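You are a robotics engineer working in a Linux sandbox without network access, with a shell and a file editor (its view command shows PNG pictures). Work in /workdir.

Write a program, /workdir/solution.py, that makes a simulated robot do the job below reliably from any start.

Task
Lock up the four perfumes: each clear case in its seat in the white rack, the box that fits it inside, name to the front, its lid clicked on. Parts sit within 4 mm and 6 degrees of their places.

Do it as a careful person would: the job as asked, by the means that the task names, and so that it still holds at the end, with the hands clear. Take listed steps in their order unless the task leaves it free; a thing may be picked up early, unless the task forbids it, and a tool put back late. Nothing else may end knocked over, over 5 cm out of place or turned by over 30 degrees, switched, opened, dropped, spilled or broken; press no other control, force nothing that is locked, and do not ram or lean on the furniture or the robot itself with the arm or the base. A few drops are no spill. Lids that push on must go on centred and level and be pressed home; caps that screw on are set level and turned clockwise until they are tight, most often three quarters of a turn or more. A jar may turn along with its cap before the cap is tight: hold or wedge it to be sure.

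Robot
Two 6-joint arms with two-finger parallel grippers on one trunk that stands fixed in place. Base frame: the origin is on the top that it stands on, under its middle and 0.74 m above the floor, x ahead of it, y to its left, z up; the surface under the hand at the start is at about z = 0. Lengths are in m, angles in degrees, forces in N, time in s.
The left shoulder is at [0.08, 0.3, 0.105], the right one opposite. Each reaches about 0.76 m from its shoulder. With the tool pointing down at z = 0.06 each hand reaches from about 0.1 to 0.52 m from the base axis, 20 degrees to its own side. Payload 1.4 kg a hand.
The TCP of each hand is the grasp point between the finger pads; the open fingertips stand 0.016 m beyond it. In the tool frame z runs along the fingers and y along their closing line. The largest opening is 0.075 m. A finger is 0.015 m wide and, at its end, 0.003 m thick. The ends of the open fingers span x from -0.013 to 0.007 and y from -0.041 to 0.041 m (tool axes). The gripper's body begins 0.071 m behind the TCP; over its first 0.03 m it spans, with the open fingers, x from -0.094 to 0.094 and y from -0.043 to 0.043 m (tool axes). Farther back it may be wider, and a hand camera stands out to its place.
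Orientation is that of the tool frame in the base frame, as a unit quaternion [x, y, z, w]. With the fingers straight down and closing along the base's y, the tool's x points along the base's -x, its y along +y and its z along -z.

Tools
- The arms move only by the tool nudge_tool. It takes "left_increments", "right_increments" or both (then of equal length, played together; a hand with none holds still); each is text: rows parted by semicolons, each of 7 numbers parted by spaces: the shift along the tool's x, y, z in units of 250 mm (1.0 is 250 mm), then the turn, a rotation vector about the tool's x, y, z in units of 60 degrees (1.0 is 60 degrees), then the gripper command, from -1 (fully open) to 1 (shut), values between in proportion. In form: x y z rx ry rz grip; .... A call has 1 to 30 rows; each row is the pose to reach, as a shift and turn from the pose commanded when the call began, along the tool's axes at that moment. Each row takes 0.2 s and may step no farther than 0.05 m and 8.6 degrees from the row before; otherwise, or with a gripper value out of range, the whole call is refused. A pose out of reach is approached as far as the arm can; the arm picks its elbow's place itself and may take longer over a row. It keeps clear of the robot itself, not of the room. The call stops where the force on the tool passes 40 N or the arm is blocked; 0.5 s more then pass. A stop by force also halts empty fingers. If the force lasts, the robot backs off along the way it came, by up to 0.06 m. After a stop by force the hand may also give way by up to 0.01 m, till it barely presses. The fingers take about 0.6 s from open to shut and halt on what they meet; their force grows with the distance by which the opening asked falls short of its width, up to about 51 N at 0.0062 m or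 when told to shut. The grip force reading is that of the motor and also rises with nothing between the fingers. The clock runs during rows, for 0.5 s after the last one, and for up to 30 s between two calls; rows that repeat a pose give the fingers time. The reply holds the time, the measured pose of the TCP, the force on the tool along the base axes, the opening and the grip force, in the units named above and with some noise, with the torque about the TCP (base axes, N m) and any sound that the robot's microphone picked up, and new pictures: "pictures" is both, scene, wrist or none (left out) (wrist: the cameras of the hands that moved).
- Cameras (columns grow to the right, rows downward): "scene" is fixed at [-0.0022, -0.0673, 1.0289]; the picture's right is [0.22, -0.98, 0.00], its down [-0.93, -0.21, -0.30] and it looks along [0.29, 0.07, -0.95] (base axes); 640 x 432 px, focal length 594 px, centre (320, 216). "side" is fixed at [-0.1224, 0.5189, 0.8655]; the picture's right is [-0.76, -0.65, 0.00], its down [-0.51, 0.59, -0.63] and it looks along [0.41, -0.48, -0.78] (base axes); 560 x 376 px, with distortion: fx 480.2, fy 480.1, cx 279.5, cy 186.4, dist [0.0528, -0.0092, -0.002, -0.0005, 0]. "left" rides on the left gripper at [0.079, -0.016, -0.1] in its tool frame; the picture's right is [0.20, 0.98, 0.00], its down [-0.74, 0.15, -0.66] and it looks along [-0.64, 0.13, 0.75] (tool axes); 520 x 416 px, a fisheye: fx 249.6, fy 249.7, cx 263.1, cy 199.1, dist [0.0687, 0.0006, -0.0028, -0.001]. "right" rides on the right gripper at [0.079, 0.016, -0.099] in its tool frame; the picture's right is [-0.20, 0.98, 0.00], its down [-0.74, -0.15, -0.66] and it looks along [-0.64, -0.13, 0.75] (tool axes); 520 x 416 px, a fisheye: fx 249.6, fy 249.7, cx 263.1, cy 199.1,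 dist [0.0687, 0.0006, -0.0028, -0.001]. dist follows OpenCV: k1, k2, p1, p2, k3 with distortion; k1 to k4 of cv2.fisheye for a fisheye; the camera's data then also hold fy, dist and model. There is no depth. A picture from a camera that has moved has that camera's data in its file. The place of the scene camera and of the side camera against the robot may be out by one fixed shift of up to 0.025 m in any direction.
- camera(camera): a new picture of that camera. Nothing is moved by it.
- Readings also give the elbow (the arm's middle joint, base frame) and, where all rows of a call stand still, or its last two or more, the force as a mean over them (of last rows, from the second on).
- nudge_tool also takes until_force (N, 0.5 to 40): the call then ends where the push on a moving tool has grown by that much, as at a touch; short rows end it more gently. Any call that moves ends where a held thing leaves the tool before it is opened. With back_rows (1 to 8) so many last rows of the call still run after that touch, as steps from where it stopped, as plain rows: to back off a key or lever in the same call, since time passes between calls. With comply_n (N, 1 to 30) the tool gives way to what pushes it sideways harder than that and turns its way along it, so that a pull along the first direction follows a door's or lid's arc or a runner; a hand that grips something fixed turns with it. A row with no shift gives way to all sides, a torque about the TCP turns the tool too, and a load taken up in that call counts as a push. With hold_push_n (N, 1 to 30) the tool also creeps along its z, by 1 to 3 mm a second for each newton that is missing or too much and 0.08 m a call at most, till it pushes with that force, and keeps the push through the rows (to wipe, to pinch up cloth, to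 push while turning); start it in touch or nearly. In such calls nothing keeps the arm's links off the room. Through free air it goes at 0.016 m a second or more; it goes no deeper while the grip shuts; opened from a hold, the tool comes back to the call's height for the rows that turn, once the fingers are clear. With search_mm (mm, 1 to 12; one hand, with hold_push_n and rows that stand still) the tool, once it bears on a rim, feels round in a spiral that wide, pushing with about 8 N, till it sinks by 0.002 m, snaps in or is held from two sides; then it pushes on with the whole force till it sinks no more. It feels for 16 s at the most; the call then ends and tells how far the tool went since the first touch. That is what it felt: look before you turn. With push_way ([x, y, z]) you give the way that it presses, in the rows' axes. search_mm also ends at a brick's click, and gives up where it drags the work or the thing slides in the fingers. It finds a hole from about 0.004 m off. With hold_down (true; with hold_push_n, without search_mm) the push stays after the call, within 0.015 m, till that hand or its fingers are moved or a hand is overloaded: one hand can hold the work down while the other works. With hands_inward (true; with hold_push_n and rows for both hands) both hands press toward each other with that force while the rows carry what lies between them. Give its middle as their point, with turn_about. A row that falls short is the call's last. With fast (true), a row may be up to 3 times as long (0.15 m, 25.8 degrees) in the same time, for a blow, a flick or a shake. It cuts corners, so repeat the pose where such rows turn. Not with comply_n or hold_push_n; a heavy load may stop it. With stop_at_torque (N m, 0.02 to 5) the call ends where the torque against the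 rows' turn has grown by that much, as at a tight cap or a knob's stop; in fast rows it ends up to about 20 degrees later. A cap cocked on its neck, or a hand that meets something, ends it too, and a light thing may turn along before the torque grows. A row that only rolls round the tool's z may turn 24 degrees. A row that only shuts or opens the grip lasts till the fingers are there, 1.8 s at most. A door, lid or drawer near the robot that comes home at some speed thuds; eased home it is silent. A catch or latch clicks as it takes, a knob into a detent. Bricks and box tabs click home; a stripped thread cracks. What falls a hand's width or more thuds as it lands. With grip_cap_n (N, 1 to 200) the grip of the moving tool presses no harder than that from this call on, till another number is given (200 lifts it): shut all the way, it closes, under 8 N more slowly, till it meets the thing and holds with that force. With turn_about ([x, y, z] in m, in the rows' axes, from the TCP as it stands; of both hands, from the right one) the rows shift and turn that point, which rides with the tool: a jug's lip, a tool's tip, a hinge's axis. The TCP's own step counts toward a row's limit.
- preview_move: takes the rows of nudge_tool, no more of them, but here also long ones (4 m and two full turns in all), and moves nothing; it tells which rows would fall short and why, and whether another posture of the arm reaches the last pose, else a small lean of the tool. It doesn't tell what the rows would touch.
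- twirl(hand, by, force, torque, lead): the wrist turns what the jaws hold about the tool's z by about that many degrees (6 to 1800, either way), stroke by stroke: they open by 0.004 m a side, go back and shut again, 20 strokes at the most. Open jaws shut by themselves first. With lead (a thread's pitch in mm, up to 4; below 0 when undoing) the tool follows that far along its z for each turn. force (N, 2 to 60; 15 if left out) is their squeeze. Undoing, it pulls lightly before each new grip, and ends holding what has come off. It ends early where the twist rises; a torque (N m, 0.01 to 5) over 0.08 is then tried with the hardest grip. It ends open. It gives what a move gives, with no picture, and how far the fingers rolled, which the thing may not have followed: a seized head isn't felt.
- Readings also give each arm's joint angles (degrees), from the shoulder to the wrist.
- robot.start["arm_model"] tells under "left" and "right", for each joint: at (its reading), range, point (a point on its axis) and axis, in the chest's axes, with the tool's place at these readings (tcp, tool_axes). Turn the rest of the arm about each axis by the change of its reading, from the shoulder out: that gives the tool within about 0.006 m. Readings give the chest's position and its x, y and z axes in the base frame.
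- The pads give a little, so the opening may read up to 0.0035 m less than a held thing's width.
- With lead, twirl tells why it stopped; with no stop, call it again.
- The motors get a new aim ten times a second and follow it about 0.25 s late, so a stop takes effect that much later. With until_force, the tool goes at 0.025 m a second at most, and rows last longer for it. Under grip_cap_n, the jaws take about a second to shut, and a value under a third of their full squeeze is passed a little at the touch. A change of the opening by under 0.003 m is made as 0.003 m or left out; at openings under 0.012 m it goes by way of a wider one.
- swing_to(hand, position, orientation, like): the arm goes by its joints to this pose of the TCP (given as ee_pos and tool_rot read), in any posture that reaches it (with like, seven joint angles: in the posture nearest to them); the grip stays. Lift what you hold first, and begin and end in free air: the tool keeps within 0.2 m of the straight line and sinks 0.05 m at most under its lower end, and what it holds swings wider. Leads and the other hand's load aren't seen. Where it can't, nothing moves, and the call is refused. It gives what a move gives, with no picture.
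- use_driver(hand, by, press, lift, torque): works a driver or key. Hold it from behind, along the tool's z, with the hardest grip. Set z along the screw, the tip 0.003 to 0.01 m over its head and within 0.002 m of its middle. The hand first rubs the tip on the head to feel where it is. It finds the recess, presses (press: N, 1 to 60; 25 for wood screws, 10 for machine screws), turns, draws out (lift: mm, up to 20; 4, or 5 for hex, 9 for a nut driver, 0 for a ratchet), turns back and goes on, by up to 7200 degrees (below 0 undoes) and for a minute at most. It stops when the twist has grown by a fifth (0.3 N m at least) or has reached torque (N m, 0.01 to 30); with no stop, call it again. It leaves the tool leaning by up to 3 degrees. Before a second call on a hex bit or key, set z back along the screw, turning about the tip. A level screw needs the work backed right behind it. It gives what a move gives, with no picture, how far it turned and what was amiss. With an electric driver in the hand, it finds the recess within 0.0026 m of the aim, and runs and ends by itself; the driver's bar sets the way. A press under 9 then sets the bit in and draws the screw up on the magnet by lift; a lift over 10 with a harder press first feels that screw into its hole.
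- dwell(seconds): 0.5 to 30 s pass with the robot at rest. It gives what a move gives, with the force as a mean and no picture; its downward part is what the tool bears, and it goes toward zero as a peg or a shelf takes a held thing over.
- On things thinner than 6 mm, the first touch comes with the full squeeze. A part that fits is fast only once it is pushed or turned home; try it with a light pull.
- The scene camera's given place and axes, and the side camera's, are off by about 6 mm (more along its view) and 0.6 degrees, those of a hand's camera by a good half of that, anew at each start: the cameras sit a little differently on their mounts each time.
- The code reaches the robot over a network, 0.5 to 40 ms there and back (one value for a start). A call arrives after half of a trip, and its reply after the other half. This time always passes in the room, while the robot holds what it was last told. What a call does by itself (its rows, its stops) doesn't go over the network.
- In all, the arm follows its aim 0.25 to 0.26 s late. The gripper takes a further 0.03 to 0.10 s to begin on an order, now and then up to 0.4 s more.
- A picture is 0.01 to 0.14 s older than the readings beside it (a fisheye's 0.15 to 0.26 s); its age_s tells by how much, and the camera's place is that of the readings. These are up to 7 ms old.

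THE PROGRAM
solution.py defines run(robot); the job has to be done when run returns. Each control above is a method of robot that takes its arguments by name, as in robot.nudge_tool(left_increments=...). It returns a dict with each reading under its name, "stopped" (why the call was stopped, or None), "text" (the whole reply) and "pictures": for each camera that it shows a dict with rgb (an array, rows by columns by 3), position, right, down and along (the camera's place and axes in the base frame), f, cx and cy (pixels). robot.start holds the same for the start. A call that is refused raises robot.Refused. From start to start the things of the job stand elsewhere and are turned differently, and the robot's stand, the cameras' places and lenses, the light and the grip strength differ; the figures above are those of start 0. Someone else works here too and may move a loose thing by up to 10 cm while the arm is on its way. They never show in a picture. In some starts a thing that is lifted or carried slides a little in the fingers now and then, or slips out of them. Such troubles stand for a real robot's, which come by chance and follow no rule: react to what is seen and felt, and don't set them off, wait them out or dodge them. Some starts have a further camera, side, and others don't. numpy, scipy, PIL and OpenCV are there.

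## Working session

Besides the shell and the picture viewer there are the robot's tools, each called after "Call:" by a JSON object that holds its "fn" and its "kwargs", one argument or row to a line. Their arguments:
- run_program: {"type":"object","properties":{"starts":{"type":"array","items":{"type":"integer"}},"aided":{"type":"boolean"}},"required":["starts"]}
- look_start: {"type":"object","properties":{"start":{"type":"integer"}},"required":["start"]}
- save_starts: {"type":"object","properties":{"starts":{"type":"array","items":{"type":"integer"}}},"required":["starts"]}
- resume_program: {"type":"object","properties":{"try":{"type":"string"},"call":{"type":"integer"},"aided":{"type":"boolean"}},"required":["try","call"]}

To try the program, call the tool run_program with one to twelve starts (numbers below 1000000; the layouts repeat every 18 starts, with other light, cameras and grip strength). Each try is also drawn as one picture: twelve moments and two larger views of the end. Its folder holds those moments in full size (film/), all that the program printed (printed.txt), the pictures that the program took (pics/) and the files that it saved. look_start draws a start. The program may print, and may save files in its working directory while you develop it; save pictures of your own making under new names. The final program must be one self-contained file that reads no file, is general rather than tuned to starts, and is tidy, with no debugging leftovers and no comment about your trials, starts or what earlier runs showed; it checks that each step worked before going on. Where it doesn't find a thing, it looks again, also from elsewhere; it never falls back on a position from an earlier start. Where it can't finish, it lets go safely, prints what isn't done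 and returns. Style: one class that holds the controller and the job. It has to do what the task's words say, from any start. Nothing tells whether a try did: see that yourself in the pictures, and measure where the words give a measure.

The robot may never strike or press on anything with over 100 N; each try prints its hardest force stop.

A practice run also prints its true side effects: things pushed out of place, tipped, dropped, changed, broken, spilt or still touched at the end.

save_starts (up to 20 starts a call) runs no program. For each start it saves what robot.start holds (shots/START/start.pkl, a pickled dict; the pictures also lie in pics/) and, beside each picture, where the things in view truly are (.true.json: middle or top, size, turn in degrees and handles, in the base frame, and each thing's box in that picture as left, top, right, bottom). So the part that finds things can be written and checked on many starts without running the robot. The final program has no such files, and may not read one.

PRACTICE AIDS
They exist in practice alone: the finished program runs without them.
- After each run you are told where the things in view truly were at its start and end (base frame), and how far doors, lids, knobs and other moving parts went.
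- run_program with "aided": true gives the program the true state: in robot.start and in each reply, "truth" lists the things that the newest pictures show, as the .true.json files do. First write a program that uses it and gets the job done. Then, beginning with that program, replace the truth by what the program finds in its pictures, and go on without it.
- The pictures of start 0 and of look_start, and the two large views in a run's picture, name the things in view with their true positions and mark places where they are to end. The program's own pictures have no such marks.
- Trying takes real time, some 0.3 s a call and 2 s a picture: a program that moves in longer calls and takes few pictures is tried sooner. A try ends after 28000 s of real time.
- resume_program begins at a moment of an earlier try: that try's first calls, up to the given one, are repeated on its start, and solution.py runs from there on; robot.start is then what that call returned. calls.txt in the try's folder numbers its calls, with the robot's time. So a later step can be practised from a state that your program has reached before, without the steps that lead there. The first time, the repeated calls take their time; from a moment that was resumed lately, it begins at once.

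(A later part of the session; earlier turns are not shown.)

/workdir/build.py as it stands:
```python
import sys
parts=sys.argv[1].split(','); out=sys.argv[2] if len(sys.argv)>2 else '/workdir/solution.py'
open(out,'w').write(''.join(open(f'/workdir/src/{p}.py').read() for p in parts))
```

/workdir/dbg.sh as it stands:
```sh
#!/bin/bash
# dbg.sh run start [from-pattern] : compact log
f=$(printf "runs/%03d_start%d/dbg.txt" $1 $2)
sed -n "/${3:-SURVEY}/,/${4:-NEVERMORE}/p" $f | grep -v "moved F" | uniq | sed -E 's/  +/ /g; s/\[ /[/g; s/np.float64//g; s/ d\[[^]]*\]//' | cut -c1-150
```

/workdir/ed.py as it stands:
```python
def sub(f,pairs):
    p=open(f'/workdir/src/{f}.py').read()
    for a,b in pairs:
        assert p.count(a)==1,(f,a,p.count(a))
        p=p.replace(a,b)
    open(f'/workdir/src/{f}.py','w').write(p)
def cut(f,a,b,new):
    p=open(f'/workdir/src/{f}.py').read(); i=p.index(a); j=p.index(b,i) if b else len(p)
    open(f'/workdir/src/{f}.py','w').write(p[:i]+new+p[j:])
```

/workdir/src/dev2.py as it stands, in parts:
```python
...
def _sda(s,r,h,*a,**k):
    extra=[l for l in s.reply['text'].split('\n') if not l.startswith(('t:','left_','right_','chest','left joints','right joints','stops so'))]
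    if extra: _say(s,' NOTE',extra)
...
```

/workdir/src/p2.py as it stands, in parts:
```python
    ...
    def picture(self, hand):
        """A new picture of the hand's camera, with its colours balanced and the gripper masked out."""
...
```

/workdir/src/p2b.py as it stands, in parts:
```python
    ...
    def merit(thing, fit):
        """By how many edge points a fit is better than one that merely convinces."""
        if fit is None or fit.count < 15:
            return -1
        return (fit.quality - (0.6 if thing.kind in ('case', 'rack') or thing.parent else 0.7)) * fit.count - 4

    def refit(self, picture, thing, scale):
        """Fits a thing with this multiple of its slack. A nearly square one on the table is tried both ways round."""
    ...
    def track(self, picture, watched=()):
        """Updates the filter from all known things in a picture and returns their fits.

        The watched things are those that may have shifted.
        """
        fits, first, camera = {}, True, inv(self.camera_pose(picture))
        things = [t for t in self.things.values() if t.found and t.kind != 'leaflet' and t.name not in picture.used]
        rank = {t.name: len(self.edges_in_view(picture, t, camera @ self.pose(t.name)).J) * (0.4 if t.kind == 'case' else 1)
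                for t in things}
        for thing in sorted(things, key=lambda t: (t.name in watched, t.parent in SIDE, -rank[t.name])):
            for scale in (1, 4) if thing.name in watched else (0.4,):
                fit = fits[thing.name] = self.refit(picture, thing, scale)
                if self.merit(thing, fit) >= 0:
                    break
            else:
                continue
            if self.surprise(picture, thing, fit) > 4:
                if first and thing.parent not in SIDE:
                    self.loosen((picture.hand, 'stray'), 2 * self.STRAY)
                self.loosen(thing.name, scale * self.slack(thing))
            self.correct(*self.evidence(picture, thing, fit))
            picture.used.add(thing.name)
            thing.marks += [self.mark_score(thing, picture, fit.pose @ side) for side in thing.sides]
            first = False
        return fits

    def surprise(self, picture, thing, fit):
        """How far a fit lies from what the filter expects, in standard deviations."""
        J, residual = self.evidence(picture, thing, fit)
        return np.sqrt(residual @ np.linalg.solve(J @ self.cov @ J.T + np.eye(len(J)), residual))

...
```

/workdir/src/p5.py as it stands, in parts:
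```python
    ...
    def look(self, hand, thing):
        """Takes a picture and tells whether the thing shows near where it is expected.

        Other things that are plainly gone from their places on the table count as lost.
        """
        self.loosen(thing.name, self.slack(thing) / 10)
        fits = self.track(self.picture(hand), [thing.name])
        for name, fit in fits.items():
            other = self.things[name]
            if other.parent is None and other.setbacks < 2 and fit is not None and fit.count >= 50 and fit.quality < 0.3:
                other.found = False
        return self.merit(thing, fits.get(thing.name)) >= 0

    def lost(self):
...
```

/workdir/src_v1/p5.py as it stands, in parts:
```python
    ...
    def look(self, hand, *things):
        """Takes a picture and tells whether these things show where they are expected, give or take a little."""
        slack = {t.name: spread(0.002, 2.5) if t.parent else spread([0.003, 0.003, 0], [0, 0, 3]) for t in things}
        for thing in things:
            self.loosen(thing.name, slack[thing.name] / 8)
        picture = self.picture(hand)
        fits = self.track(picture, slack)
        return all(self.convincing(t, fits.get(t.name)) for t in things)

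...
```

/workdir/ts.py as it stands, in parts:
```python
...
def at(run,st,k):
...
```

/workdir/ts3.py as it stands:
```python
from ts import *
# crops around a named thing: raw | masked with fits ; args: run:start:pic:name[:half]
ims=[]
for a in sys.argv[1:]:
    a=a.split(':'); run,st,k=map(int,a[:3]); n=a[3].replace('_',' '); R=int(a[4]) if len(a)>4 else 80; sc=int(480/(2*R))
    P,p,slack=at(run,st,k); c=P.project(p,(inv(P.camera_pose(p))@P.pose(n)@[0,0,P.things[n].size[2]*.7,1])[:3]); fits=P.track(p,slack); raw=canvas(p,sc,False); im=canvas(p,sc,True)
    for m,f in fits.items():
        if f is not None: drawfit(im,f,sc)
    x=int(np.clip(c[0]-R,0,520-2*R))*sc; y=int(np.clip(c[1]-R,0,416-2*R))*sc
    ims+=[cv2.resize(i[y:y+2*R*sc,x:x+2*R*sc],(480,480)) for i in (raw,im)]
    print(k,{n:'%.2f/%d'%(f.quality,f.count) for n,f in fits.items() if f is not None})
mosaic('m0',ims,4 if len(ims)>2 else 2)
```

View /workdir/runs/016_start3/film.png

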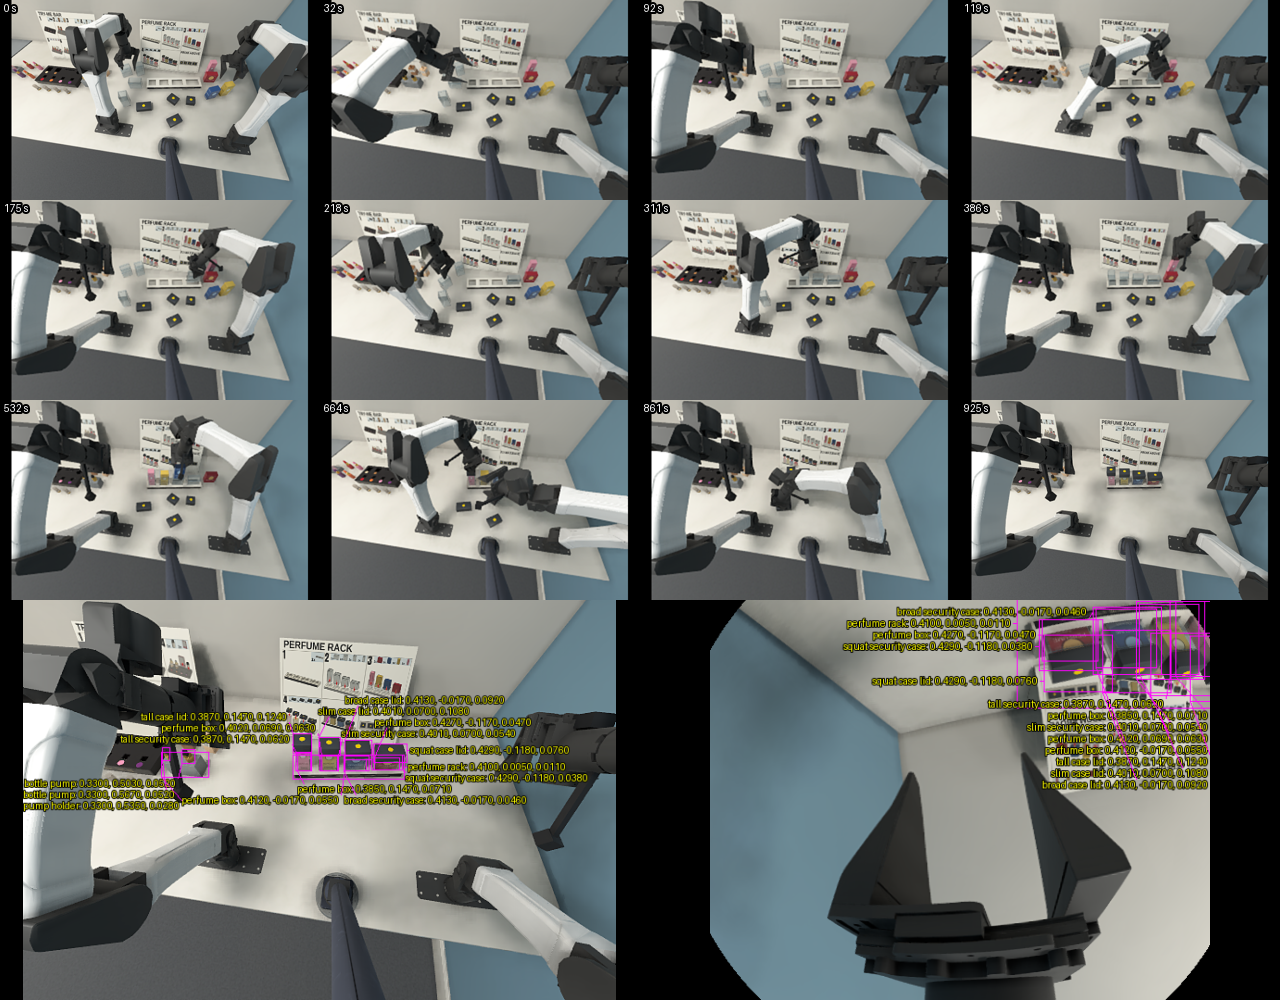

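```bash
cd /workdir && sed -i "s/'left joints','right joints','stops so'/'left joints','right joints','stops so','head pan'/" src/dev2.py && sed -i 's/grep -v "moved F"/grep -v "moved F\\|head pan"/' dbg.sh && ./dbg.sh 16 3 "PLAN squat box" "PLAN tall lid" | head -24; grep -n "^2[34][0-9]" runs/016_start3/calls.txt | cut -c1-150 | sed -n 5,18p
```

```text
[238 538s] PLAN squat box right w72 t20 half0 at [488.4 -230.1 0. ] up1.0 
[241 545s] pic 63 r rack:70/86 sqc:93/100 *sqb:100/109
[243 552s] grip 0.0 f38.9 centre 1.2
[245 556s] TROUBLE squat box Trouble('the grip missed')
[245 556s] SEARCH squat box [488.3 -230. 0. ]
[248 561s] view 64 right [279.9 -215.3 233.7]
[251 571s] view 65 left [409.3 45.8 214.5]
[254 582s] view 66 right [408.1 -324. 267.6]
[255 582s] pic 66 r *sqb:100/75
[255 582s] pic 66 l *sqb:100/63
[255 582s] pic 66 r brc:33/56! *sqb:100/82
[255 582s] FOUND squat box [496. -255.4 35. ] up1.0 done False TRUE [0.483, -0.258, 0.035] 0
[255 582s] PLAN squat box right w72 t20 half0 at [496. -255.4 0. ] up1.0 
[258 590s] pic 67 r rack:73/78 sqc:98/80 *sqb:100/116
[260 594s] grip 71.9 f19.9 centre 1.2
[262 596s] pic 68 r rack:78/61 sqc:98/58 *sqb:98/89
[264 600s] pic 69 r rack:85/114 sqc:87/58 *sqb:98/83 EST[0.9 3.6 73.9] TRUE[-0.6 -4. 74. ] y0 t3/0
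[267 609s] settle [-0.2 -4.9] -> [-0. 0.3 0.5 -0.2 -0. ] n 2 h 9.7
[268 609s] pic 70 r rack:83/112 sqc:87/57 *sqb:98/84 EST[-0. 0.2 66.2] TRUE[0. 0. 67.] y0 t2/0
[268 609s] settle [0.2 0.4] -> [0.2 0.4 0.8 -0.2 -0. ] n 0 h 10.2
[273 618s] pic 71 r rack:87/156 sqc:72/61 *sqb:100/54 EST[0.9 1.5 -0. ] TRUE[-1.3 -1.8 0. ] y0 t0/0
[273 618s] PLAN tall lid left w49 t25 half0 at [295.7 -106.2 0. ] up1.0 
234:234 532.0 s nudge_tool
235:235 534.5 s nudge_tool
236:236 536.3 s nudge_tool
237:237 538.4 s nudge_tool
238:238 538.5 s camera
239:239 540.5 s nudge_tool
240:240 544.8 s nudge_tool
241:241 544.9 s camera
242:242 547.6 s nudge_tool
243:243 552.0 s nudge_tool
244:244 553.5 s nudge_tool
245:245 555.5 s nudge_tool
246:246 556.8 s nudge_tool
247:247 559.4 s nudge_tool
```

```bash
cd /workdir && export OMP_NUM_THREADS=1 OPENBLAS_NUM_THREADS=1 && python3 ts3.py 16:0:26:slim_case:110 16:3:17:squat_case:110 16:0:77:slim_lid:80 16:3:16:squat_case:110
```

```text
26 {'broad lid': '0.86/112', 'rack': '0.75/158', 'squat lid': '1.00/79', 'tall lid': '1.00/60', 'slim lid': '1.00/66', 'squat case': '0.80/75', 'broad case': '0.83/75', 'slim case': '0.62/125'}
17 {'broad box': '0.99/109', 'rack': '0.64/78', 'tall lid': '0.87/47', 'slim box': '1.00/19', 'tall box': '1.00/34', 'squat case': '0.59/126'}
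77 {'rack': '0.67/24', 'slim case': '0.81/62', 'broad box': '1.00/17', 'slim lid': '0.65/46'}
16 {'broad box': '1.00/114', 'rack': '0.79/76', 'tall lid': '0.90/42', 'slim box': '1.00/25', 'tall box': '1.00/31', 'squat case': '0.63/128'}
```

View /workdir/v/m0.png

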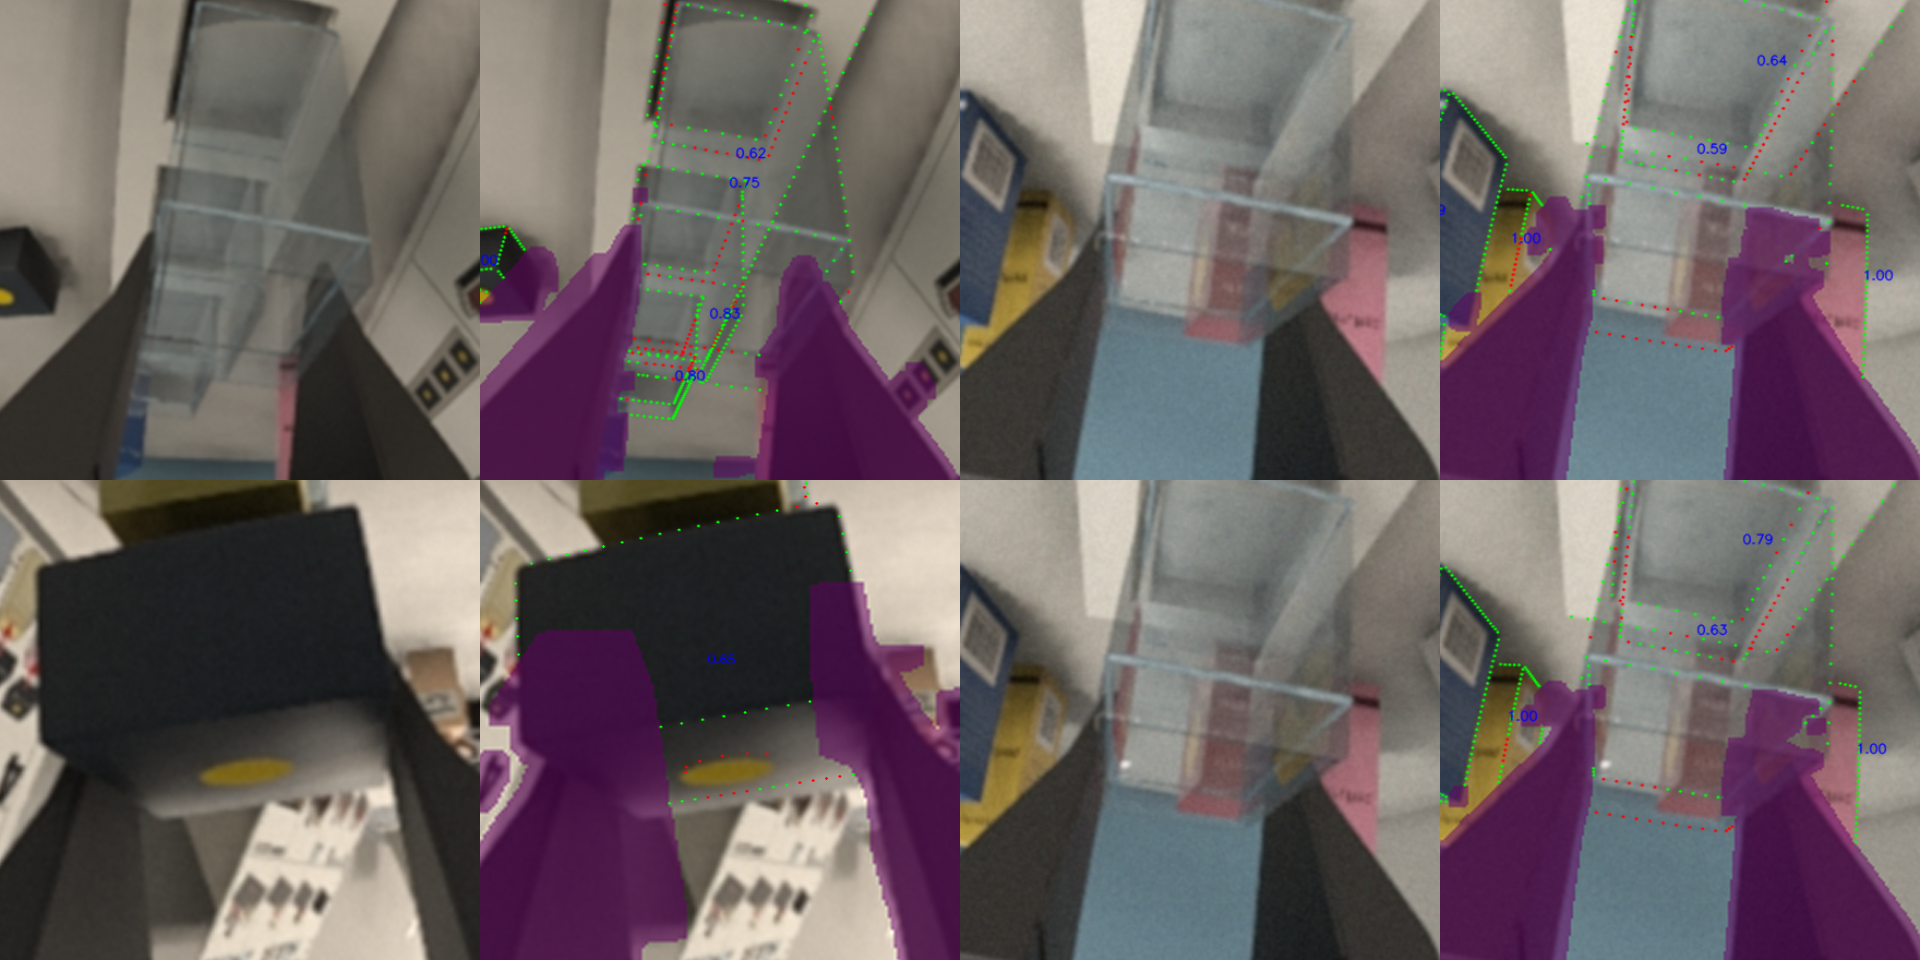

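```bash
cd /workdir && export OMP_NUM_THREADS=1 OPENBLAS_NUM_THREADS=1 && python3 - <<'EOF'
from ed import *
sub('p2b',[('''                if self.merit(thing, fit) >= 0:
                    break
''','''                if self.merit(thing, fit) >= 0 or scale == 1 and self.bears_out(picture, thing, fit):
                    break
'''),
('''    def surprise(self, picture, thing, fit):''','''    def bears_out(self, picture, thing, fit):
        """Whether a faint fit will do, because it shows a held or seated thing just where it is expected."""
        return bool(thing.parent and fit and fit.count >= 25 and fit.quality > 0.5 and self.surprise(picture, thing, fit) < 4)

    def surprise(self, picture, thing, fit):''')])
sub('p5',[('''        fits = self.track(self.picture(hand), [thing.name])
        for name, fit in fits.items():
''','''        picture = self.picture(hand)
        for name, fit in self.track(picture, [thing.name]).items():
'''),
('''        return self.merit(thing, fits.get(thing.name)) >= 0
''','''        return thing.name in picture.used
''')])
EOF
python3 build.py rec,p0,p1,p2,p2b,p3,p4,p5,dev,dev2 && cat > t39.py <<'EOF'
from ts import *
for a in sys.argv[1:]:
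    run,st,k=map(int,a.split(':')); P,p,slack=at(run,st,k); n=list(slack)[0]; t=P.things[n]
    f=P.refit(p,t,1); s0=P.surprise(p,t,f); fits=P.track(p,slack); print(a,n,'%.2f/%d'%(f.quality,f.count),'surprise before %.1f'%s0,n in p.used)
EOF
python3 t39.py 16:0:26 16:3:17 16:0:77 16:3:18 14:9:38; for s in 0 1 3 4; do echo "== $s"; grep -E "push|TROUBLE|NOTE|SEARCH" runs/016_start$s/dbg.txt | grep -v "head pan" | sed -E 's/  +/ /g; s/\[ /[/g' | cut -c1-130; done
```

```text
16:0:26 slim case 0.63/125 surprise before 0.9 True
16:3:17 squat case 0.60/126 surprise before 2.1 True
16:0:77 slim lid 0.67/46 surprise before 7.1 True
16:3:18 squat case 0.59/125 surprise before 3.9 True
14:9:38 tall box 0.46/35 surprise before 2.8 True
== 0
[84 208s] TROUBLE slim case Trouble('it is not where it should be')
[282 645s] push [0 0 -8] rel [0.5 0.5 0.7 1. -0.6 -0.4] clicked False
[283 647s] NOTE ['heard: snap']
[284 648s] push [0 0 -16] rel [1.1 -1.9 0.2 0.6 -0.6 -0.3] clicked True
[304 692s] TROUBLE slim lid Trouble('it is not where it should be')
[338 774s] push [0 0 -8] rel [-0. -0.4 1.8 -0. -0.7 -0.3] clicked False
[339 776s] NOTE ['heard: snap']
[340 777s] push [0 0 -16] rel [-0.9 -0.6 -0.3 0.1 -0.6 -0.4] clicked True
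[363 831s] push [0 0 -8] rel [-0.6 0.4 1.1 0.5 -0.7 -0. ] clicked False
[364 834s] NOTE ['heard: snap']
[365 835s] push [0 0 -16] rel [-0.6 0.1 -0.5 0.5 -0.6 -0.1] clicked True
[401 918s] push [0 0 -8] rel [0.2 0.1 0.5 -0.2 0.6 -0. ] clicked False
[402 921s] NOTE ['heard: snap']
[403 922s] push [0 0 -16] rel [-0.1 -0.6 -1.1 -0.3 0.8 0. ] clicked True
== 1
[252 587s] push [0 0 -8] rel [0.4 -0. 0.8 0.6 -0.3 0.3] clicked False
[253 590s] NOTE ['heard: snap']
[254 591s] push [0 0 -16] rel [-0.1 0.2 -0.2 0.7 -0.4 0.1] clicked True
[277 641s] push [0 0 -8] rel [-0.4 0.8 0.9 0.2 1. 0.4] clicked False
[278 643s] NOTE ['heard: snap']
[279 645s] push [0 0 -16] rel [-0.4 0.4 -0.2 0.3 0.9 0.3] clicked True
[315 729s] push [0 0 -8] rel [-0.7 -1.2 4.3 -0.7 -0.9 -0.5] clicked False
[331 759s] push [0 0 -8] rel [-0.3 -0.6 -0.3 0.2 -0.3 0.7] clicked False
[332 762s] NOTE ['heard: snap']
[333 763s] push [0 0 -16] rel [0.3 -0.9 -1.7 0.1 -0.3 0.6] clicked True
[369 849s] push [0 0 -8] rel [0.1 -0. -0.6 0.4 0.4 -0.2] clicked False
[370 852s] NOTE ['heard: snap']
[371 853s] push [0 0 -16] rel [0.6 -0.4 -1.3 0.2 0.4 -0.1] clicked True
== 3
[50 137s] TROUBLE squat case Trouble('it is not where it should be')
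[111 270s] push [0 0 -8] rel [-0.8 0. -0.1 0.9 -0.5 -0.6] clicked False
[245 556s] TROUBLE squat box Trouble('the grip missed')
[245 556s] SEARCH squat box [488.3 -230. 0. ]
[294 665s] push [0 0 -8] rel [-0.2 -0.6 0.2 0.6 -0.3 -0.1] clicked False
[296 669s] push [0 0 -16] rel [0. -2. -0.3 0.4 -0.3 -0.2] clicked True
[335 754s] push [0 0 -8] rel [0.3 0.3 0.8 -0.3 0.8 0.1] clicked False
[337 758s] push [0 0 -16] rel [0.8 -0. -0.7 -0.4 0.8 0. ] clicked True
[372 838s] push [0 0 -8] rel [0.4 1. 1.2 0. 0.4 0.8] clicked False
[374 842s] push [0 0 -16] rel [0.1 0.3 0.3 -0.1 0.4 0.9] clicked True
[403 907s] push [0 0 -8] rel [-0.2 0.1 0.6 0.5 0.3 0.2] clicked False
[405 910s] push [0 0 -16] rel [0.5 -0.2 -0.6 0.4 0.3 0.4] clicked True
== 4
[53 146s] push [0 0 -8] rel [0.1 0.1 -0.5 -0.2 0.7 -0.2] clicked False
[279 648s] push [0 0 -8] rel [0.3 0.2 0.7 1.5 -0.3 0.5] clicked False
[280 650s] NOTE ['heard: snap']
[281 651s] push [0 0 -16] rel [-1.2 -1.6 0.2 1.2 0. 0.4] clicked True
[302 694s] push [0 0 -8] rel [0.2 0.2 1.5 -0.1 0.7 0.4] clicked False
[303 696s] NOTE ['heard: snap']
[304 697s] push [0 0 -16] rel [1. 0.4 0.4 -0. 0.6 0.4] clicked True
[331 755s] push [0 0 -8] rel [-0.5 -0.1 0.7 0.6 0.8 -1. ] clicked False
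[333 759s] NOTE ['heard: snap']
[333 759s] push [0 0 -16] rel [0.3 -0.5 -0.4 0.7 0.5 -1. ] clicked True
[358 814s] push [0 0 -8] rel [1.2 -0.9 0.4 0.2 0.5 0.7] clicked False
[359 816s] NOTE ['heard: snap']
[360 818s] push [0 0 -16] rel [0.9 -0.5 -1. 0.4 0.6 0.7] clicked True
```

```bash
cd /workdir && export OMP_NUM_THREADS=1 OPENBLAS_NUM_THREADS=1 && cat tp.py | head -30; (nice -n 15 python3 tk.py move 0 54 > tk_move.txt 2>&1; nice -n 15 python3 tk.py drop 0 54 > tk_drop.txt 2>&1) > /dev/null 2>&1 &
sleep 2
```

```text
import sys,time
exec(''.join(open(f'/workdir/src/{p}.py').read() for p in ('p0','p1','p2','p2b','p3','p4','p5','dev')))
from tools_a import *
np.set_printoptions(precision=3,suppress=True,linewidth=200)
def tname0(k):
    if k=='perfume rack': return 'rack'
    if k=='perfume rack leaflet': return 'leaflet'
    if k.startswith('box') and k[3:].isdigit(): return SETS[(int(k[3:])-36)//12]+' box'
    if k.endswith('security case'): return k.split()[0]+' case'
    if k.endswith('case lid'): return k.split()[0]+' lid'
def layout(s):
    T={}
    for x in [x for x in list(range(22))+[23,36,39,54]+list(range(1000,1012)) if x%18==s%18]: T.update(truth(x))
    return {tname0(k):shift(t['centre'][0],t['centre'][1],0)@turn(2,t['yaw']*DEG) for k,t in T.items() if tname0(k)}
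def make(s):
    P=PerfumeLocker(SimpleNamespace(start=load(s),Refused=KeyError)); L=layout(s)
    L.setdefault('leaflet',shift(L['rack'][0,3]+.2,L['rack'][1,3]+.03,0)@turn(2,-np.pi/2))
    for k,T in L.items(): P.adopt(P.things[k],T); P.things[k].marks[0]+=5
    for h in SIDE:
        P.arms[h].q=PARK.copy(); d=P.reply['pictures'][h]
        P.arms[h].camera=inv(chain(h,P.readings(h))[-1])@frame(Rotation.from_matrix(np.array([d['right'],d['down'],d['along']]).T).as_matrix(),d['position'])
    P.clutter=max(T[1,3] for k,T in L.items() if 'case' in k)+.08
    return P
```

Call:
{"fn": "run_program", "kwargs": {
  "starts": [5,6,7,8,10,11],
  "aided": true
}}

```text
start 5: the program ran to its end; ended at 847 s after 362 calls; force stops 0; side effects: none; picture: runs/017_start5/film.png
truly, at the start (base frame, m): perfume rack middle [0.375, 0.032, 0.011], turned -87.0 degrees; tall security case middle [0.265, 0.336, 0.054], turned -90.0 degrees; perfume box middle [0.424, -0.184, 0.059], turned -93.0 degrees; slim security case middle [0.5, 0.324, 0.046], turned -101.0 degrees; perfume box middle [0.245, -0.203, 0.051], turned -94.0 degrees; broad security case middle [0.308, 0.438, 0.038], turned -99.0 degrees; perfume box middle [0.337, -0.225, 0.043], turned -44.0 degrees; squat security case middle [0.363, 0.278, 0.03], turned -98.0 degrees; perfume box middle [0.577, -0.221, 0.035], turned 21.0 degrees; tall case lid middle [0.268, 0.008, 0.015], turned -89.0 degrees; slim case lid middle [0.228, 0.081, 0.015], turned 12.0 degrees; broad case lid middle [0.23, -0.078, 0.015], turned -115.0 degrees; squat case lid middle [0.201, 0.206, 0.015], turned -89.0 degrees; buff tester bottle middle [0.43, 0.54, 0.037], turned -99.0 degrees; bottle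 pump middle [0.33, 0.553, 0.052], turned -90.0 degrees; perfume rack leaflet middle [0.61, 0.061, 0.133], turned -93.0 degrees
truly, at the end (base frame, m): perfume rack middle [0.375, 0.032, 0.011], turned -87.0 degrees; tall security case middle [0.368, 0.175, 0.062], turned -88.0 degrees; perfume box middle [0.366, 0.176, 0.071], turned -88.0 degrees; slim security case middle [0.372, 0.098, 0.054], turned -88.0 degrees; perfume box middle [0.371, 0.099, 0.063], turned -88.0 degrees; broad security case middle [0.375, 0.009, 0.046], turned 93.0 degrees; perfume box middle [0.375, 0.01, 0.055], turned -87.0 degrees; squat security case middle [0.38, -0.092, 0.038], turned 92.0 degrees; perfume box middle [0.379, -0.093, 0.047], turned -86.0 degrees; tall case lid middle [0.368, 0.175, 0.124], turned -89.0 degrees; slim case lid middle [0.372, 0.098, 0.108], turned -89.0 degrees; broad case lid middle [0.375, 0.009, 0.092], turned -87.0 degrees; squat case lid middle [0.38, -0.092, 0.076], turned -88.0 degrees; bottle pump middle [0.33, 0.553, 0.052], turned -90.0 degrees; pump holder middle [0.33, 0.585, 0.028], turned -90.0 degrees; bottle pump middle [0.33, 0.617, 0.052], turned -90.0 degrees
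calls 362 pics 88 sim 847 real 768 cpu 49

start 6: the program ran to its end; ended at 1083 s after 445 calls; force stops 0; side effects: none; picture: runs/017_start6/film.png
truly, at the start (base frame, m): perfume rack middle [0.394, 0.021, 0.011], turned -89.0 degrees; tall security case middle [0.255, 0.348, 0.054], turned 57.0 degrees; perfume box middle [0.492, -0.213, 0.059], turned -32.0 degrees; slim security case middle [0.419, 0.252, 0.046], turned -92.0 degrees; perfume box middle [0.374, -0.333, 0.051], turned 15.0 degrees; broad security case middle [0.52, 0.377, 0.038], turned -117.0 degrees; perfume box middle [0.253, -0.26, 0.043], turned -52.0 degrees; squat security case middle [0.329, 0.261, 0.03], turned -156.0 degrees; perfume box middle [0.56, -0.341, 0.035], turned -73.0 degrees; tall case lid middle [0.256, -0.07, 0.015], turned -85.0 degrees; slim case lid middle [0.285, 0.02, 0.015], turned -121.0 degrees; broad case lid middle [0.269, -0.162, 0.015], turned 6.0 degrees; squat case lid middle [0.276, 0.152, 0.015], turned -135.0 degrees; buff tester bottle middle [0.43, 0.49, 0.037], turned -99.0 degrees; bottle pump middle [0.33, 0.503, 0.052], turned -90.0 degrees; pump holder middle [0.33, 0.535, 0.028], turned -90.0 degrees
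truly, at the end (base frame, m): perfume rack middle [0.394, 0.021, 0.011], turned -89.0 degrees; tall security case middle [0.391, 0.164, 0.062], turned 93.0 degrees; perfume box middle [0.39, 0.165, 0.071], turned -87.0 degrees; slim security case middle [0.392, 0.086, 0.054], turned -89.0 degrees; perfume box middle [0.39, 0.087, 0.063], turned -89.0 degrees; broad security case middle [0.395, -0.003, 0.046], turned 91.0 degrees; perfume box middle [0.395, -0.003, 0.055], turned -89.0 degrees; squat security case middle [0.396, -0.104, 0.038], turned 91.0 degrees; perfume box middle [0.395, -0.104, 0.047], turned -89.0 degrees; tall case lid middle [0.391, 0.164, 0.124], turned -86.0 degrees; slim case lid middle [0.392, 0.086, 0.108], turned -89.0 degrees; broad case lid middle [0.395, -0.003, 0.092], turned 91.0 degrees; squat case lid middle [0.396, -0.104, 0.076], turned -89.0 degrees; bottle pump middle [0.33, 0.503, 0.052], turned -90.0 degrees; bottle pump middle [0.33, 0.567, 0.052], turned -90.0 degrees; pump holder middle [0.33, 0.535, 0.028], turned -90.0 degrees
T 126 tall box it slipped out of the fingers
T 160 tall box it slipped out of the fingers
T 216 broad box the grip missed
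calls 445 pics 106 sim 1083 real 910 cpu 58

start 7: the program ran to its end; ended at 834 s after 372 calls; force stops 0; side effects: none; picture: runs/017_start7/film.png
truly, at the start (base frame, m): perfume rack middle [0.406, -0.047, 0.011], turned -95.0 degrees; tall security case middle [0.297, 0.306, 0.054], turned 53.0 degrees; perfume box middle [0.451, -0.294, 0.059], turned -86.0 degrees; slim security case middle [0.44, 0.203, 0.046], turned -103.0 degrees; perfume box middle [0.381, -0.396, 0.051], turned -101.0 degrees; broad security case middle [0.382, 0.357, 0.038], turned -120.0 degrees; perfume box middle [0.345, -0.305, 0.043], turned -67.0 degrees; squat security case middle [0.363, 0.211, 0.03], turned -93.0 degrees; perfume box middle [0.543, -0.344, 0.035], turned -146.0 degrees; tall case lid middle [0.29, -0.144, 0.015], turned 152.0 degrees; slim case lid middle [0.297, -0.028, 0.015], turned -105.0 degrees; broad case lid middle [0.173, -0.104, 0.015], turned -101.0 degrees; squat case lid middle [0.27, 0.123, 0.015], turned -93.0 degrees; bottle pump middle [0.33, 0.453, 0.052], turned -90.0 degrees; buff tester bottle middle [0.43, 0.44, 0.037], turned -99.0 degrees; pump holder middle [0.33, 0.485, 0.028], turned -90.0 degrees
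truly, at the end (base frame, m): perfume rack middle [0.406, -0.047, 0.011], turned -95.0 degrees; tall security case middle [0.419, 0.094, 0.062], turned 85.0 degrees; perfume box middle [0.419, 0.093, 0.071], turned -95.0 degrees; slim security case middle [0.412, 0.019, 0.054], turned -96.0 degrees; perfume box middle [0.413, 0.02, 0.063], turned -97.0 degrees; broad security case middle [0.404, -0.069, 0.046], turned 85.0 degrees; perfume box middle [0.404, -0.069, 0.055], turned -96.0 degrees; squat security case middle [0.395, -0.17, 0.038], turned 85.0 degrees; perfume box middle [0.394, -0.169, 0.047], turned -95.0 degrees; tall case lid middle [0.419, 0.094, 0.124], turned -94.0 degrees; slim case lid middle [0.412, 0.019, 0.108], turned -97.0 degrees; broad case lid middle [0.404, -0.069, 0.092], turned -94.0 degrees; squat case lid middle [0.395, -0.17, 0.076], turned -95.0 degrees; bottle pump middle [0.33, 0.453, 0.052], turned -90.0 degrees; bottle pump middle [0.33, 0.517, 0.052], turned -90.0 degrees; pump holder middle [0.33, 0.485, 0.028], turned -90.0 degrees
calls 372 pics 94 sim 834 real 737 cpu 48

start 8: the program ran to its end; ended at 1104 s after 468 calls; force stops 0; side effects: none; picture: runs/017_start8/film.png
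truly, at the start (base frame, m): perfume rack middle [0.423, -0.042, 0.011], turned -90.0 degrees; tall security case middle [0.287, 0.316, 0.054], turned -164.0 degrees; perfume box middle [0.421, -0.293, 0.059], turned 81.0 degrees; slim security case middle [0.516, 0.209, 0.046], turned -80.0 degrees; perfume box middle [0.263, -0.35, 0.051], turned -100.0 degrees; broad security case middle [0.366, 0.309, 0.038], turned -80.0 degrees; perfume box middle [0.324, -0.298, 0.043], turned 88.0 degrees; squat security case middle [0.341, 0.185, 0.03], turned -95.0 degrees; perfume box middle [0.559, -0.351, 0.035], turned -79.0 degrees; tall case lid middle [0.261, -0.097, 0.015], turned -61.0 degrees; slim case lid middle [0.329, 0.067, 0.015], turned -110.0 degrees; broad case lid middle [0.301, -0.191, 0.015], turned -54.0 degrees; squat case lid middle [0.157, 0.011, 0.015], turned -86.0 degrees; buff tester bottle middle [0.43, 0.44, 0.037], turned -99.0 degrees; bottle pump middle [0.33, 0.453, 0.052], turned -90.0 degrees; pump holder middle [0.33, 0.485, 0.028], turned -90.0 degrees
truly, at the end (base frame, m): perfume rack middle [0.423, -0.042, 0.011], turned -90.0 degrees; tall security case middle [0.424, 0.101, 0.062], turned 89.0 degrees; perfume box middle [0.424, 0.102, 0.071], turned -90.0 degrees; slim security case middle [0.424, 0.024, 0.054], turned -91.0 degrees; perfume box middle [0.424, 0.023, 0.063], turned -91.0 degrees; broad security case middle [0.422, -0.066, 0.046], turned 90.0 degrees; perfume box middle [0.421, -0.067, 0.055], turned -90.0 degrees; squat security case middle [0.423, -0.167, 0.038], turned -90.0 degrees; perfume box middle [0.421, -0.168, 0.047], turned -90.0 degrees; tall case lid middle [0.424, 0.101, 0.124], turned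 -91.0 degrees; slim case lid middle [0.424, 0.024, 0.108], turned -92.0 degrees; broad case lid middle [0.422, -0.066, 0.092], turned 89.0 degrees; squat case lid middle [0.423, -0.167, 0.076], turned -90.0 degrees; bottle pump middle [0.33, 0.453, 0.052], turned -90.0 degrees; bottle pump middle [0.33, 0.517, 0.052], turned -90.0 degrees; pump holder middle [0.33, 0.485, 0.028], turned -90.0 degrees
T 257 squat box the grip missed
T 290 squat box the grip missed
T 394 squat box it is not where it should be
T 409 squat box the grip missed
calls 468 pics 114 sim 1104 real 954 cpu 61

start 10: the program ran to its end; ended at 1621 s after 674 calls; force stops 0; side effects: none; picture: runs/017_start10/film.png
truly, at the start (base frame, m): perfume rack middle [0.371, 0.032, 0.011], turned -94.0 degrees; tall security case middle [0.161, 0.403, 0.054], turned -89.0 degrees; perfume box middle [0.4, -0.195, 0.059], turned -99.0 degrees; slim security case middle [0.383, 0.271, 0.046], turned -77.0 degrees; perfume box middle [0.189, -0.229, 0.051], turned -11.0 degrees; broad security case middle [0.301, 0.312, 0.038], turned -89.0 degrees; perfume box middle [0.315, -0.217, 0.043], turned -72.0 degrees; squat security case middle [0.2, 0.317, 0.03], turned -80.0 degrees; perfume box middle [0.491, -0.299, 0.035], turned 128.0 degrees; tall case lid middle [0.241, -0.071, 0.015], turned -74.0 degrees; slim case lid middle [0.229, 0.196, 0.015], turned -128.0 degrees; broad case lid middle [0.124, -0.048, 0.015], turned -73.0 degrees; squat case lid middle [0.123, 0.095, 0.015], turned 138.0 degrees; perfume rack leaflet middle [0.571, 0.12, 0.133], turned -87.0 degrees; buff tester bottle middle [0.38, 0.54, 0.037], turned -99.0 degrees; bottle pump middle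 [0.28, 0.553, 0.052], turned -90.0 degrees
truly, at the end (base frame, m): perfume rack middle [0.371, 0.032, 0.011], turned -94.0 degrees; tall security case middle [0.379, 0.175, 0.062], turned -93.0 degrees; perfume box middle [0.378, 0.176, 0.071], turned -93.0 degrees; slim security case middle [0.374, 0.098, 0.054], turned -94.0 degrees; perfume box middle [0.373, 0.1, 0.063], turned -94.0 degrees; broad security case middle [0.369, 0.009, 0.046], turned 85.0 degrees; perfume box middle [0.368, 0.009, 0.055], turned -95.0 degrees; squat security case middle [0.363, -0.093, 0.038], turned 86.0 degrees; perfume box middle [0.362, -0.093, 0.047], turned -93.0 degrees; tall case lid middle [0.379, 0.175, 0.124], turned -93.0 degrees; slim case lid middle [0.374, 0.098, 0.108], turned -94.0 degrees; broad case lid middle [0.369, 0.009, 0.092], turned 85.0 degrees; squat case lid middle [0.363, -0.093, 0.076], turned 86.0 degrees; bottle pump middle [0.28, 0.553, 0.052], turned -90.0 degrees; buff tester bottle middle [0.38, 0.54, 0.037], turned -99.0 degrees; pump holder middle [0.28, 0.585, 0.028], turned -90.0 degrees
T 419 broad lid it does not go in
T 452 broad lid no place to look from
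T 482 broad lid no place to look from
T 515 broad lid the broad case is not to be found
calls 674 pics 187 sim 1620 real 1487 cpu 128

start 11: the program ran to its end; ended at 1126 s after 464 calls; force stops 0; side effects: none; picture: runs/017_start11/film.png
truly, at the start (base frame, m): perfume rack middle [0.372, 0.007, 0.011], turned -90.0 degrees; tall security case middle [0.293, 0.35, 0.054], turned -72.0 degrees; perfume box middle [0.421, -0.219, 0.059], turned -14.0 degrees; slim security case middle [0.442, 0.242, 0.046], turned -76.0 degrees; perfume box middle [0.34, -0.373, 0.051], turned -56.0 degrees; broad security case middle [0.473, 0.345, 0.038], turned -148.0 degrees; perfume box middle [0.319, -0.227, 0.043], turned -82.0 degrees; squat security case middle [0.344, 0.253, 0.03], turned -94.0 degrees; perfume box middle [0.473, -0.379, 0.035], turned -91.0 degrees; tall case lid middle [0.222, -0.039, 0.015], turned -102.0 degrees; slim case lid middle [0.266, 0.064, 0.015], turned -114.0 degrees; broad case lid middle [0.216, -0.147, 0.015], turned -71.0 degrees; squat case lid middle [0.255, 0.173, 0.015], turned 107.0 degrees; buff tester bottle middle [0.43, 0.49, 0.037], turned -99.0 degrees; bottle pump middle [0.33, 0.503, 0.052], turned -90.0 degrees; pump holder middle [0.33, 0.535, 0.028], turned -90.0 degrees
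truly, at the end (base frame, m): perfume rack middle [0.372, 0.007, 0.011], turned -90.0 degrees; tall security case middle [0.373, 0.15, 0.062], turned -91.0 degrees; perfume box middle [0.373, 0.151, 0.071], turned -91.0 degrees; slim security case middle [0.372, 0.073, 0.054], turned 90.0 degrees; perfume box middle [0.371, 0.074, 0.063], turned -90.0 degrees; broad security case middle [0.372, -0.018, 0.046], turned 90.0 degrees; perfume box middle [0.371, -0.019, 0.055], turned -91.0 degrees; squat security case middle [0.371, -0.118, 0.038], turned 89.0 degrees; perfume box middle [0.371, -0.12, 0.047], turned -91.0 degrees; tall case lid middle [0.373, 0.15, 0.124], turned -92.0 degrees; slim case lid middle [0.372, 0.073, 0.108], turned -90.0 degrees; broad case lid middle [0.372, -0.018, 0.092], turned -90.0 degrees; squat case lid middle [0.371, -0.118, 0.076], turned 89.0 degrees; bottle pump middle [0.33, 0.503, 0.052], turned -90.0 degrees; bottle pump middle [0.33, 0.567, 0.052], turned -90.0 degrees; pump holder middle [0.33, 0.535, 0.028], turned -90.0 degrees
T 58 broad case it slipped out of the fingers
T 97 slim case it slipped out of the fingers
T 409 squat lid it is not where it should be
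T 441 squat lid it does not click
calls 464 pics 114 sim 1126 real 933 cpu 79
```

```bash
cd /workdir && ./dbg.sh 17 8 "PLAN squat box" "NEVER" | grep -n -E "squat box|grip|sqb" | head -50
```

```text
1:[250 603s] PLAN squat box right w72 t35 half0 at [554.4 -345.9 0. ] up1.0 
2:[253 610s] pic 62 r *sqb:96/107
3:[255 618s] grip 0.0 f46.0 centre 0.1
4:[257 622s] TROUBLE squat box Trouble('the grip missed')
5:[257 622s] SEARCH squat box [554.3 -346. 0. ]
9:[267 650s] pic 65 r *sqb:80/116
10:[267 650s] pic 65 r *sqb:59/69!
11:[267 650s] pic 65 r *sqb:91/116
13:[269 655s] pic 66 r rack:95/219 sqc:84/101 *sqb:76/116
15:[271 658s] pic 67 r rack:94/184 sqc:82/112 *sqb:83/81
17:[273 660s] pic 68 r rack:91/150 sqc:84/112 *sqb:82/81
19:[275 663s] pic 69 r rack:88/143 sqc:83/112 *sqb:75/116
20:[275 663s] FOUND squat box [559. -353.3 36. ] up-0.0 done False TRUE [0.565, -0.358, 0.035] 0
22:[277 665s] pic 70 r rack:90/175 sqc:85/112 *sqb:87/81
24:[279 667s] pic 71 r rack:82/73 sqc:94/85 *sqb:80/116
26:[281 670s] pic 72 r rack:85/107 sqc:91/93 *sqb:80/116
28:[283 672s] pic 73 r rack:88/119 sqc:81/112 *sqb:80/116
29:[283 672s] PLAN squat box right w34 t95 half0 at [550.4 -318.5 36. ] up-0.0 stand [148.2 -147.4] up0
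30:[286 681s] pic 74 r *sqb:100/69
31:[288 687s] grip 36.8 f17.8 centre 0.1
32:[290 690s] TROUBLE squat box Trouble('the grip missed')
33:[290 690s] SEARCH squat box [551.7 -318.1 36. ]
37:[299 710s] pic 77 r *sqb:97/116
38:[299 710s] pic 77 r *sqb:100/81
39:[299 710s] pic 77 r *sqb:85/116
40:[299 710s] FOUND squat box [560.3 -353. 35. ] up1.0 done False TRUE [0.565, -0.358, 0.035] 0
43:[305 726s] grip 48.8 f35.2 centre -0.0
56:[337 800s] grip 48.8 f35.3 centre 0.2
69:[367 867s] grip 48.8 f34.5 centre 0.1
82:[389 914s] PLAN squat box right w72 t45 half0 at [559.9 -352.6 0. ] up1.0 
83:[394 928s] pic 96 r *sqb:56/104!
84:[394 928s] TROUBLE squat box Trouble('it is not where it should be')
85:[394 928s] SEARCH squat box [559.9 -352.6 0. ]
89:[402 947s] pic 99 r *sqb:100/82
90:[402 947s] pic 99 r *sqb:100/59
91:[402 947s] pic 99 r *sqb:87/116
92:[402 947s] FOUND squat box [560.6 -353.8 35. ] up1.0 done False TRUE [0.565, -0.358, 0.035] 0
93:[402 947s] PLAN squat box right w72 t40 half0 at [560.6 -353.8 0. ] up1.0 
94:[405 954s] pic 100 r *sqb:96/102
95:[407 963s] grip 0.0 f0.7 centre 0.1
96:[409 966s] TROUBLE squat box Trouble('the grip missed')
97:[409 966s] SEARCH squat box [560.6 -353.9 0. ]
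101:[417 986s] pic 103 r *sqb:98/116
102:[417 986s] pic 103 r sqc:57/69! *sqb:97/116
103:[417 986s] pic 103 r *sqb:60/116!
104:[417 986s] FOUND squat box [564.2 -357. 35. ] up1.0 done False TRUE [0.569, -0.362, 0.035] 0
105:[417 986s] PLAN squat box right w72 t25 half0 at [564.2 -357. 0. ] up1.0 
106:[420 995s] pic 104 r *sqb:95/109
107:[422 999s] grip 71.8 f17.5 centre 0.1
108:[424 1001s] pic 105 r *sqb:92/76
```

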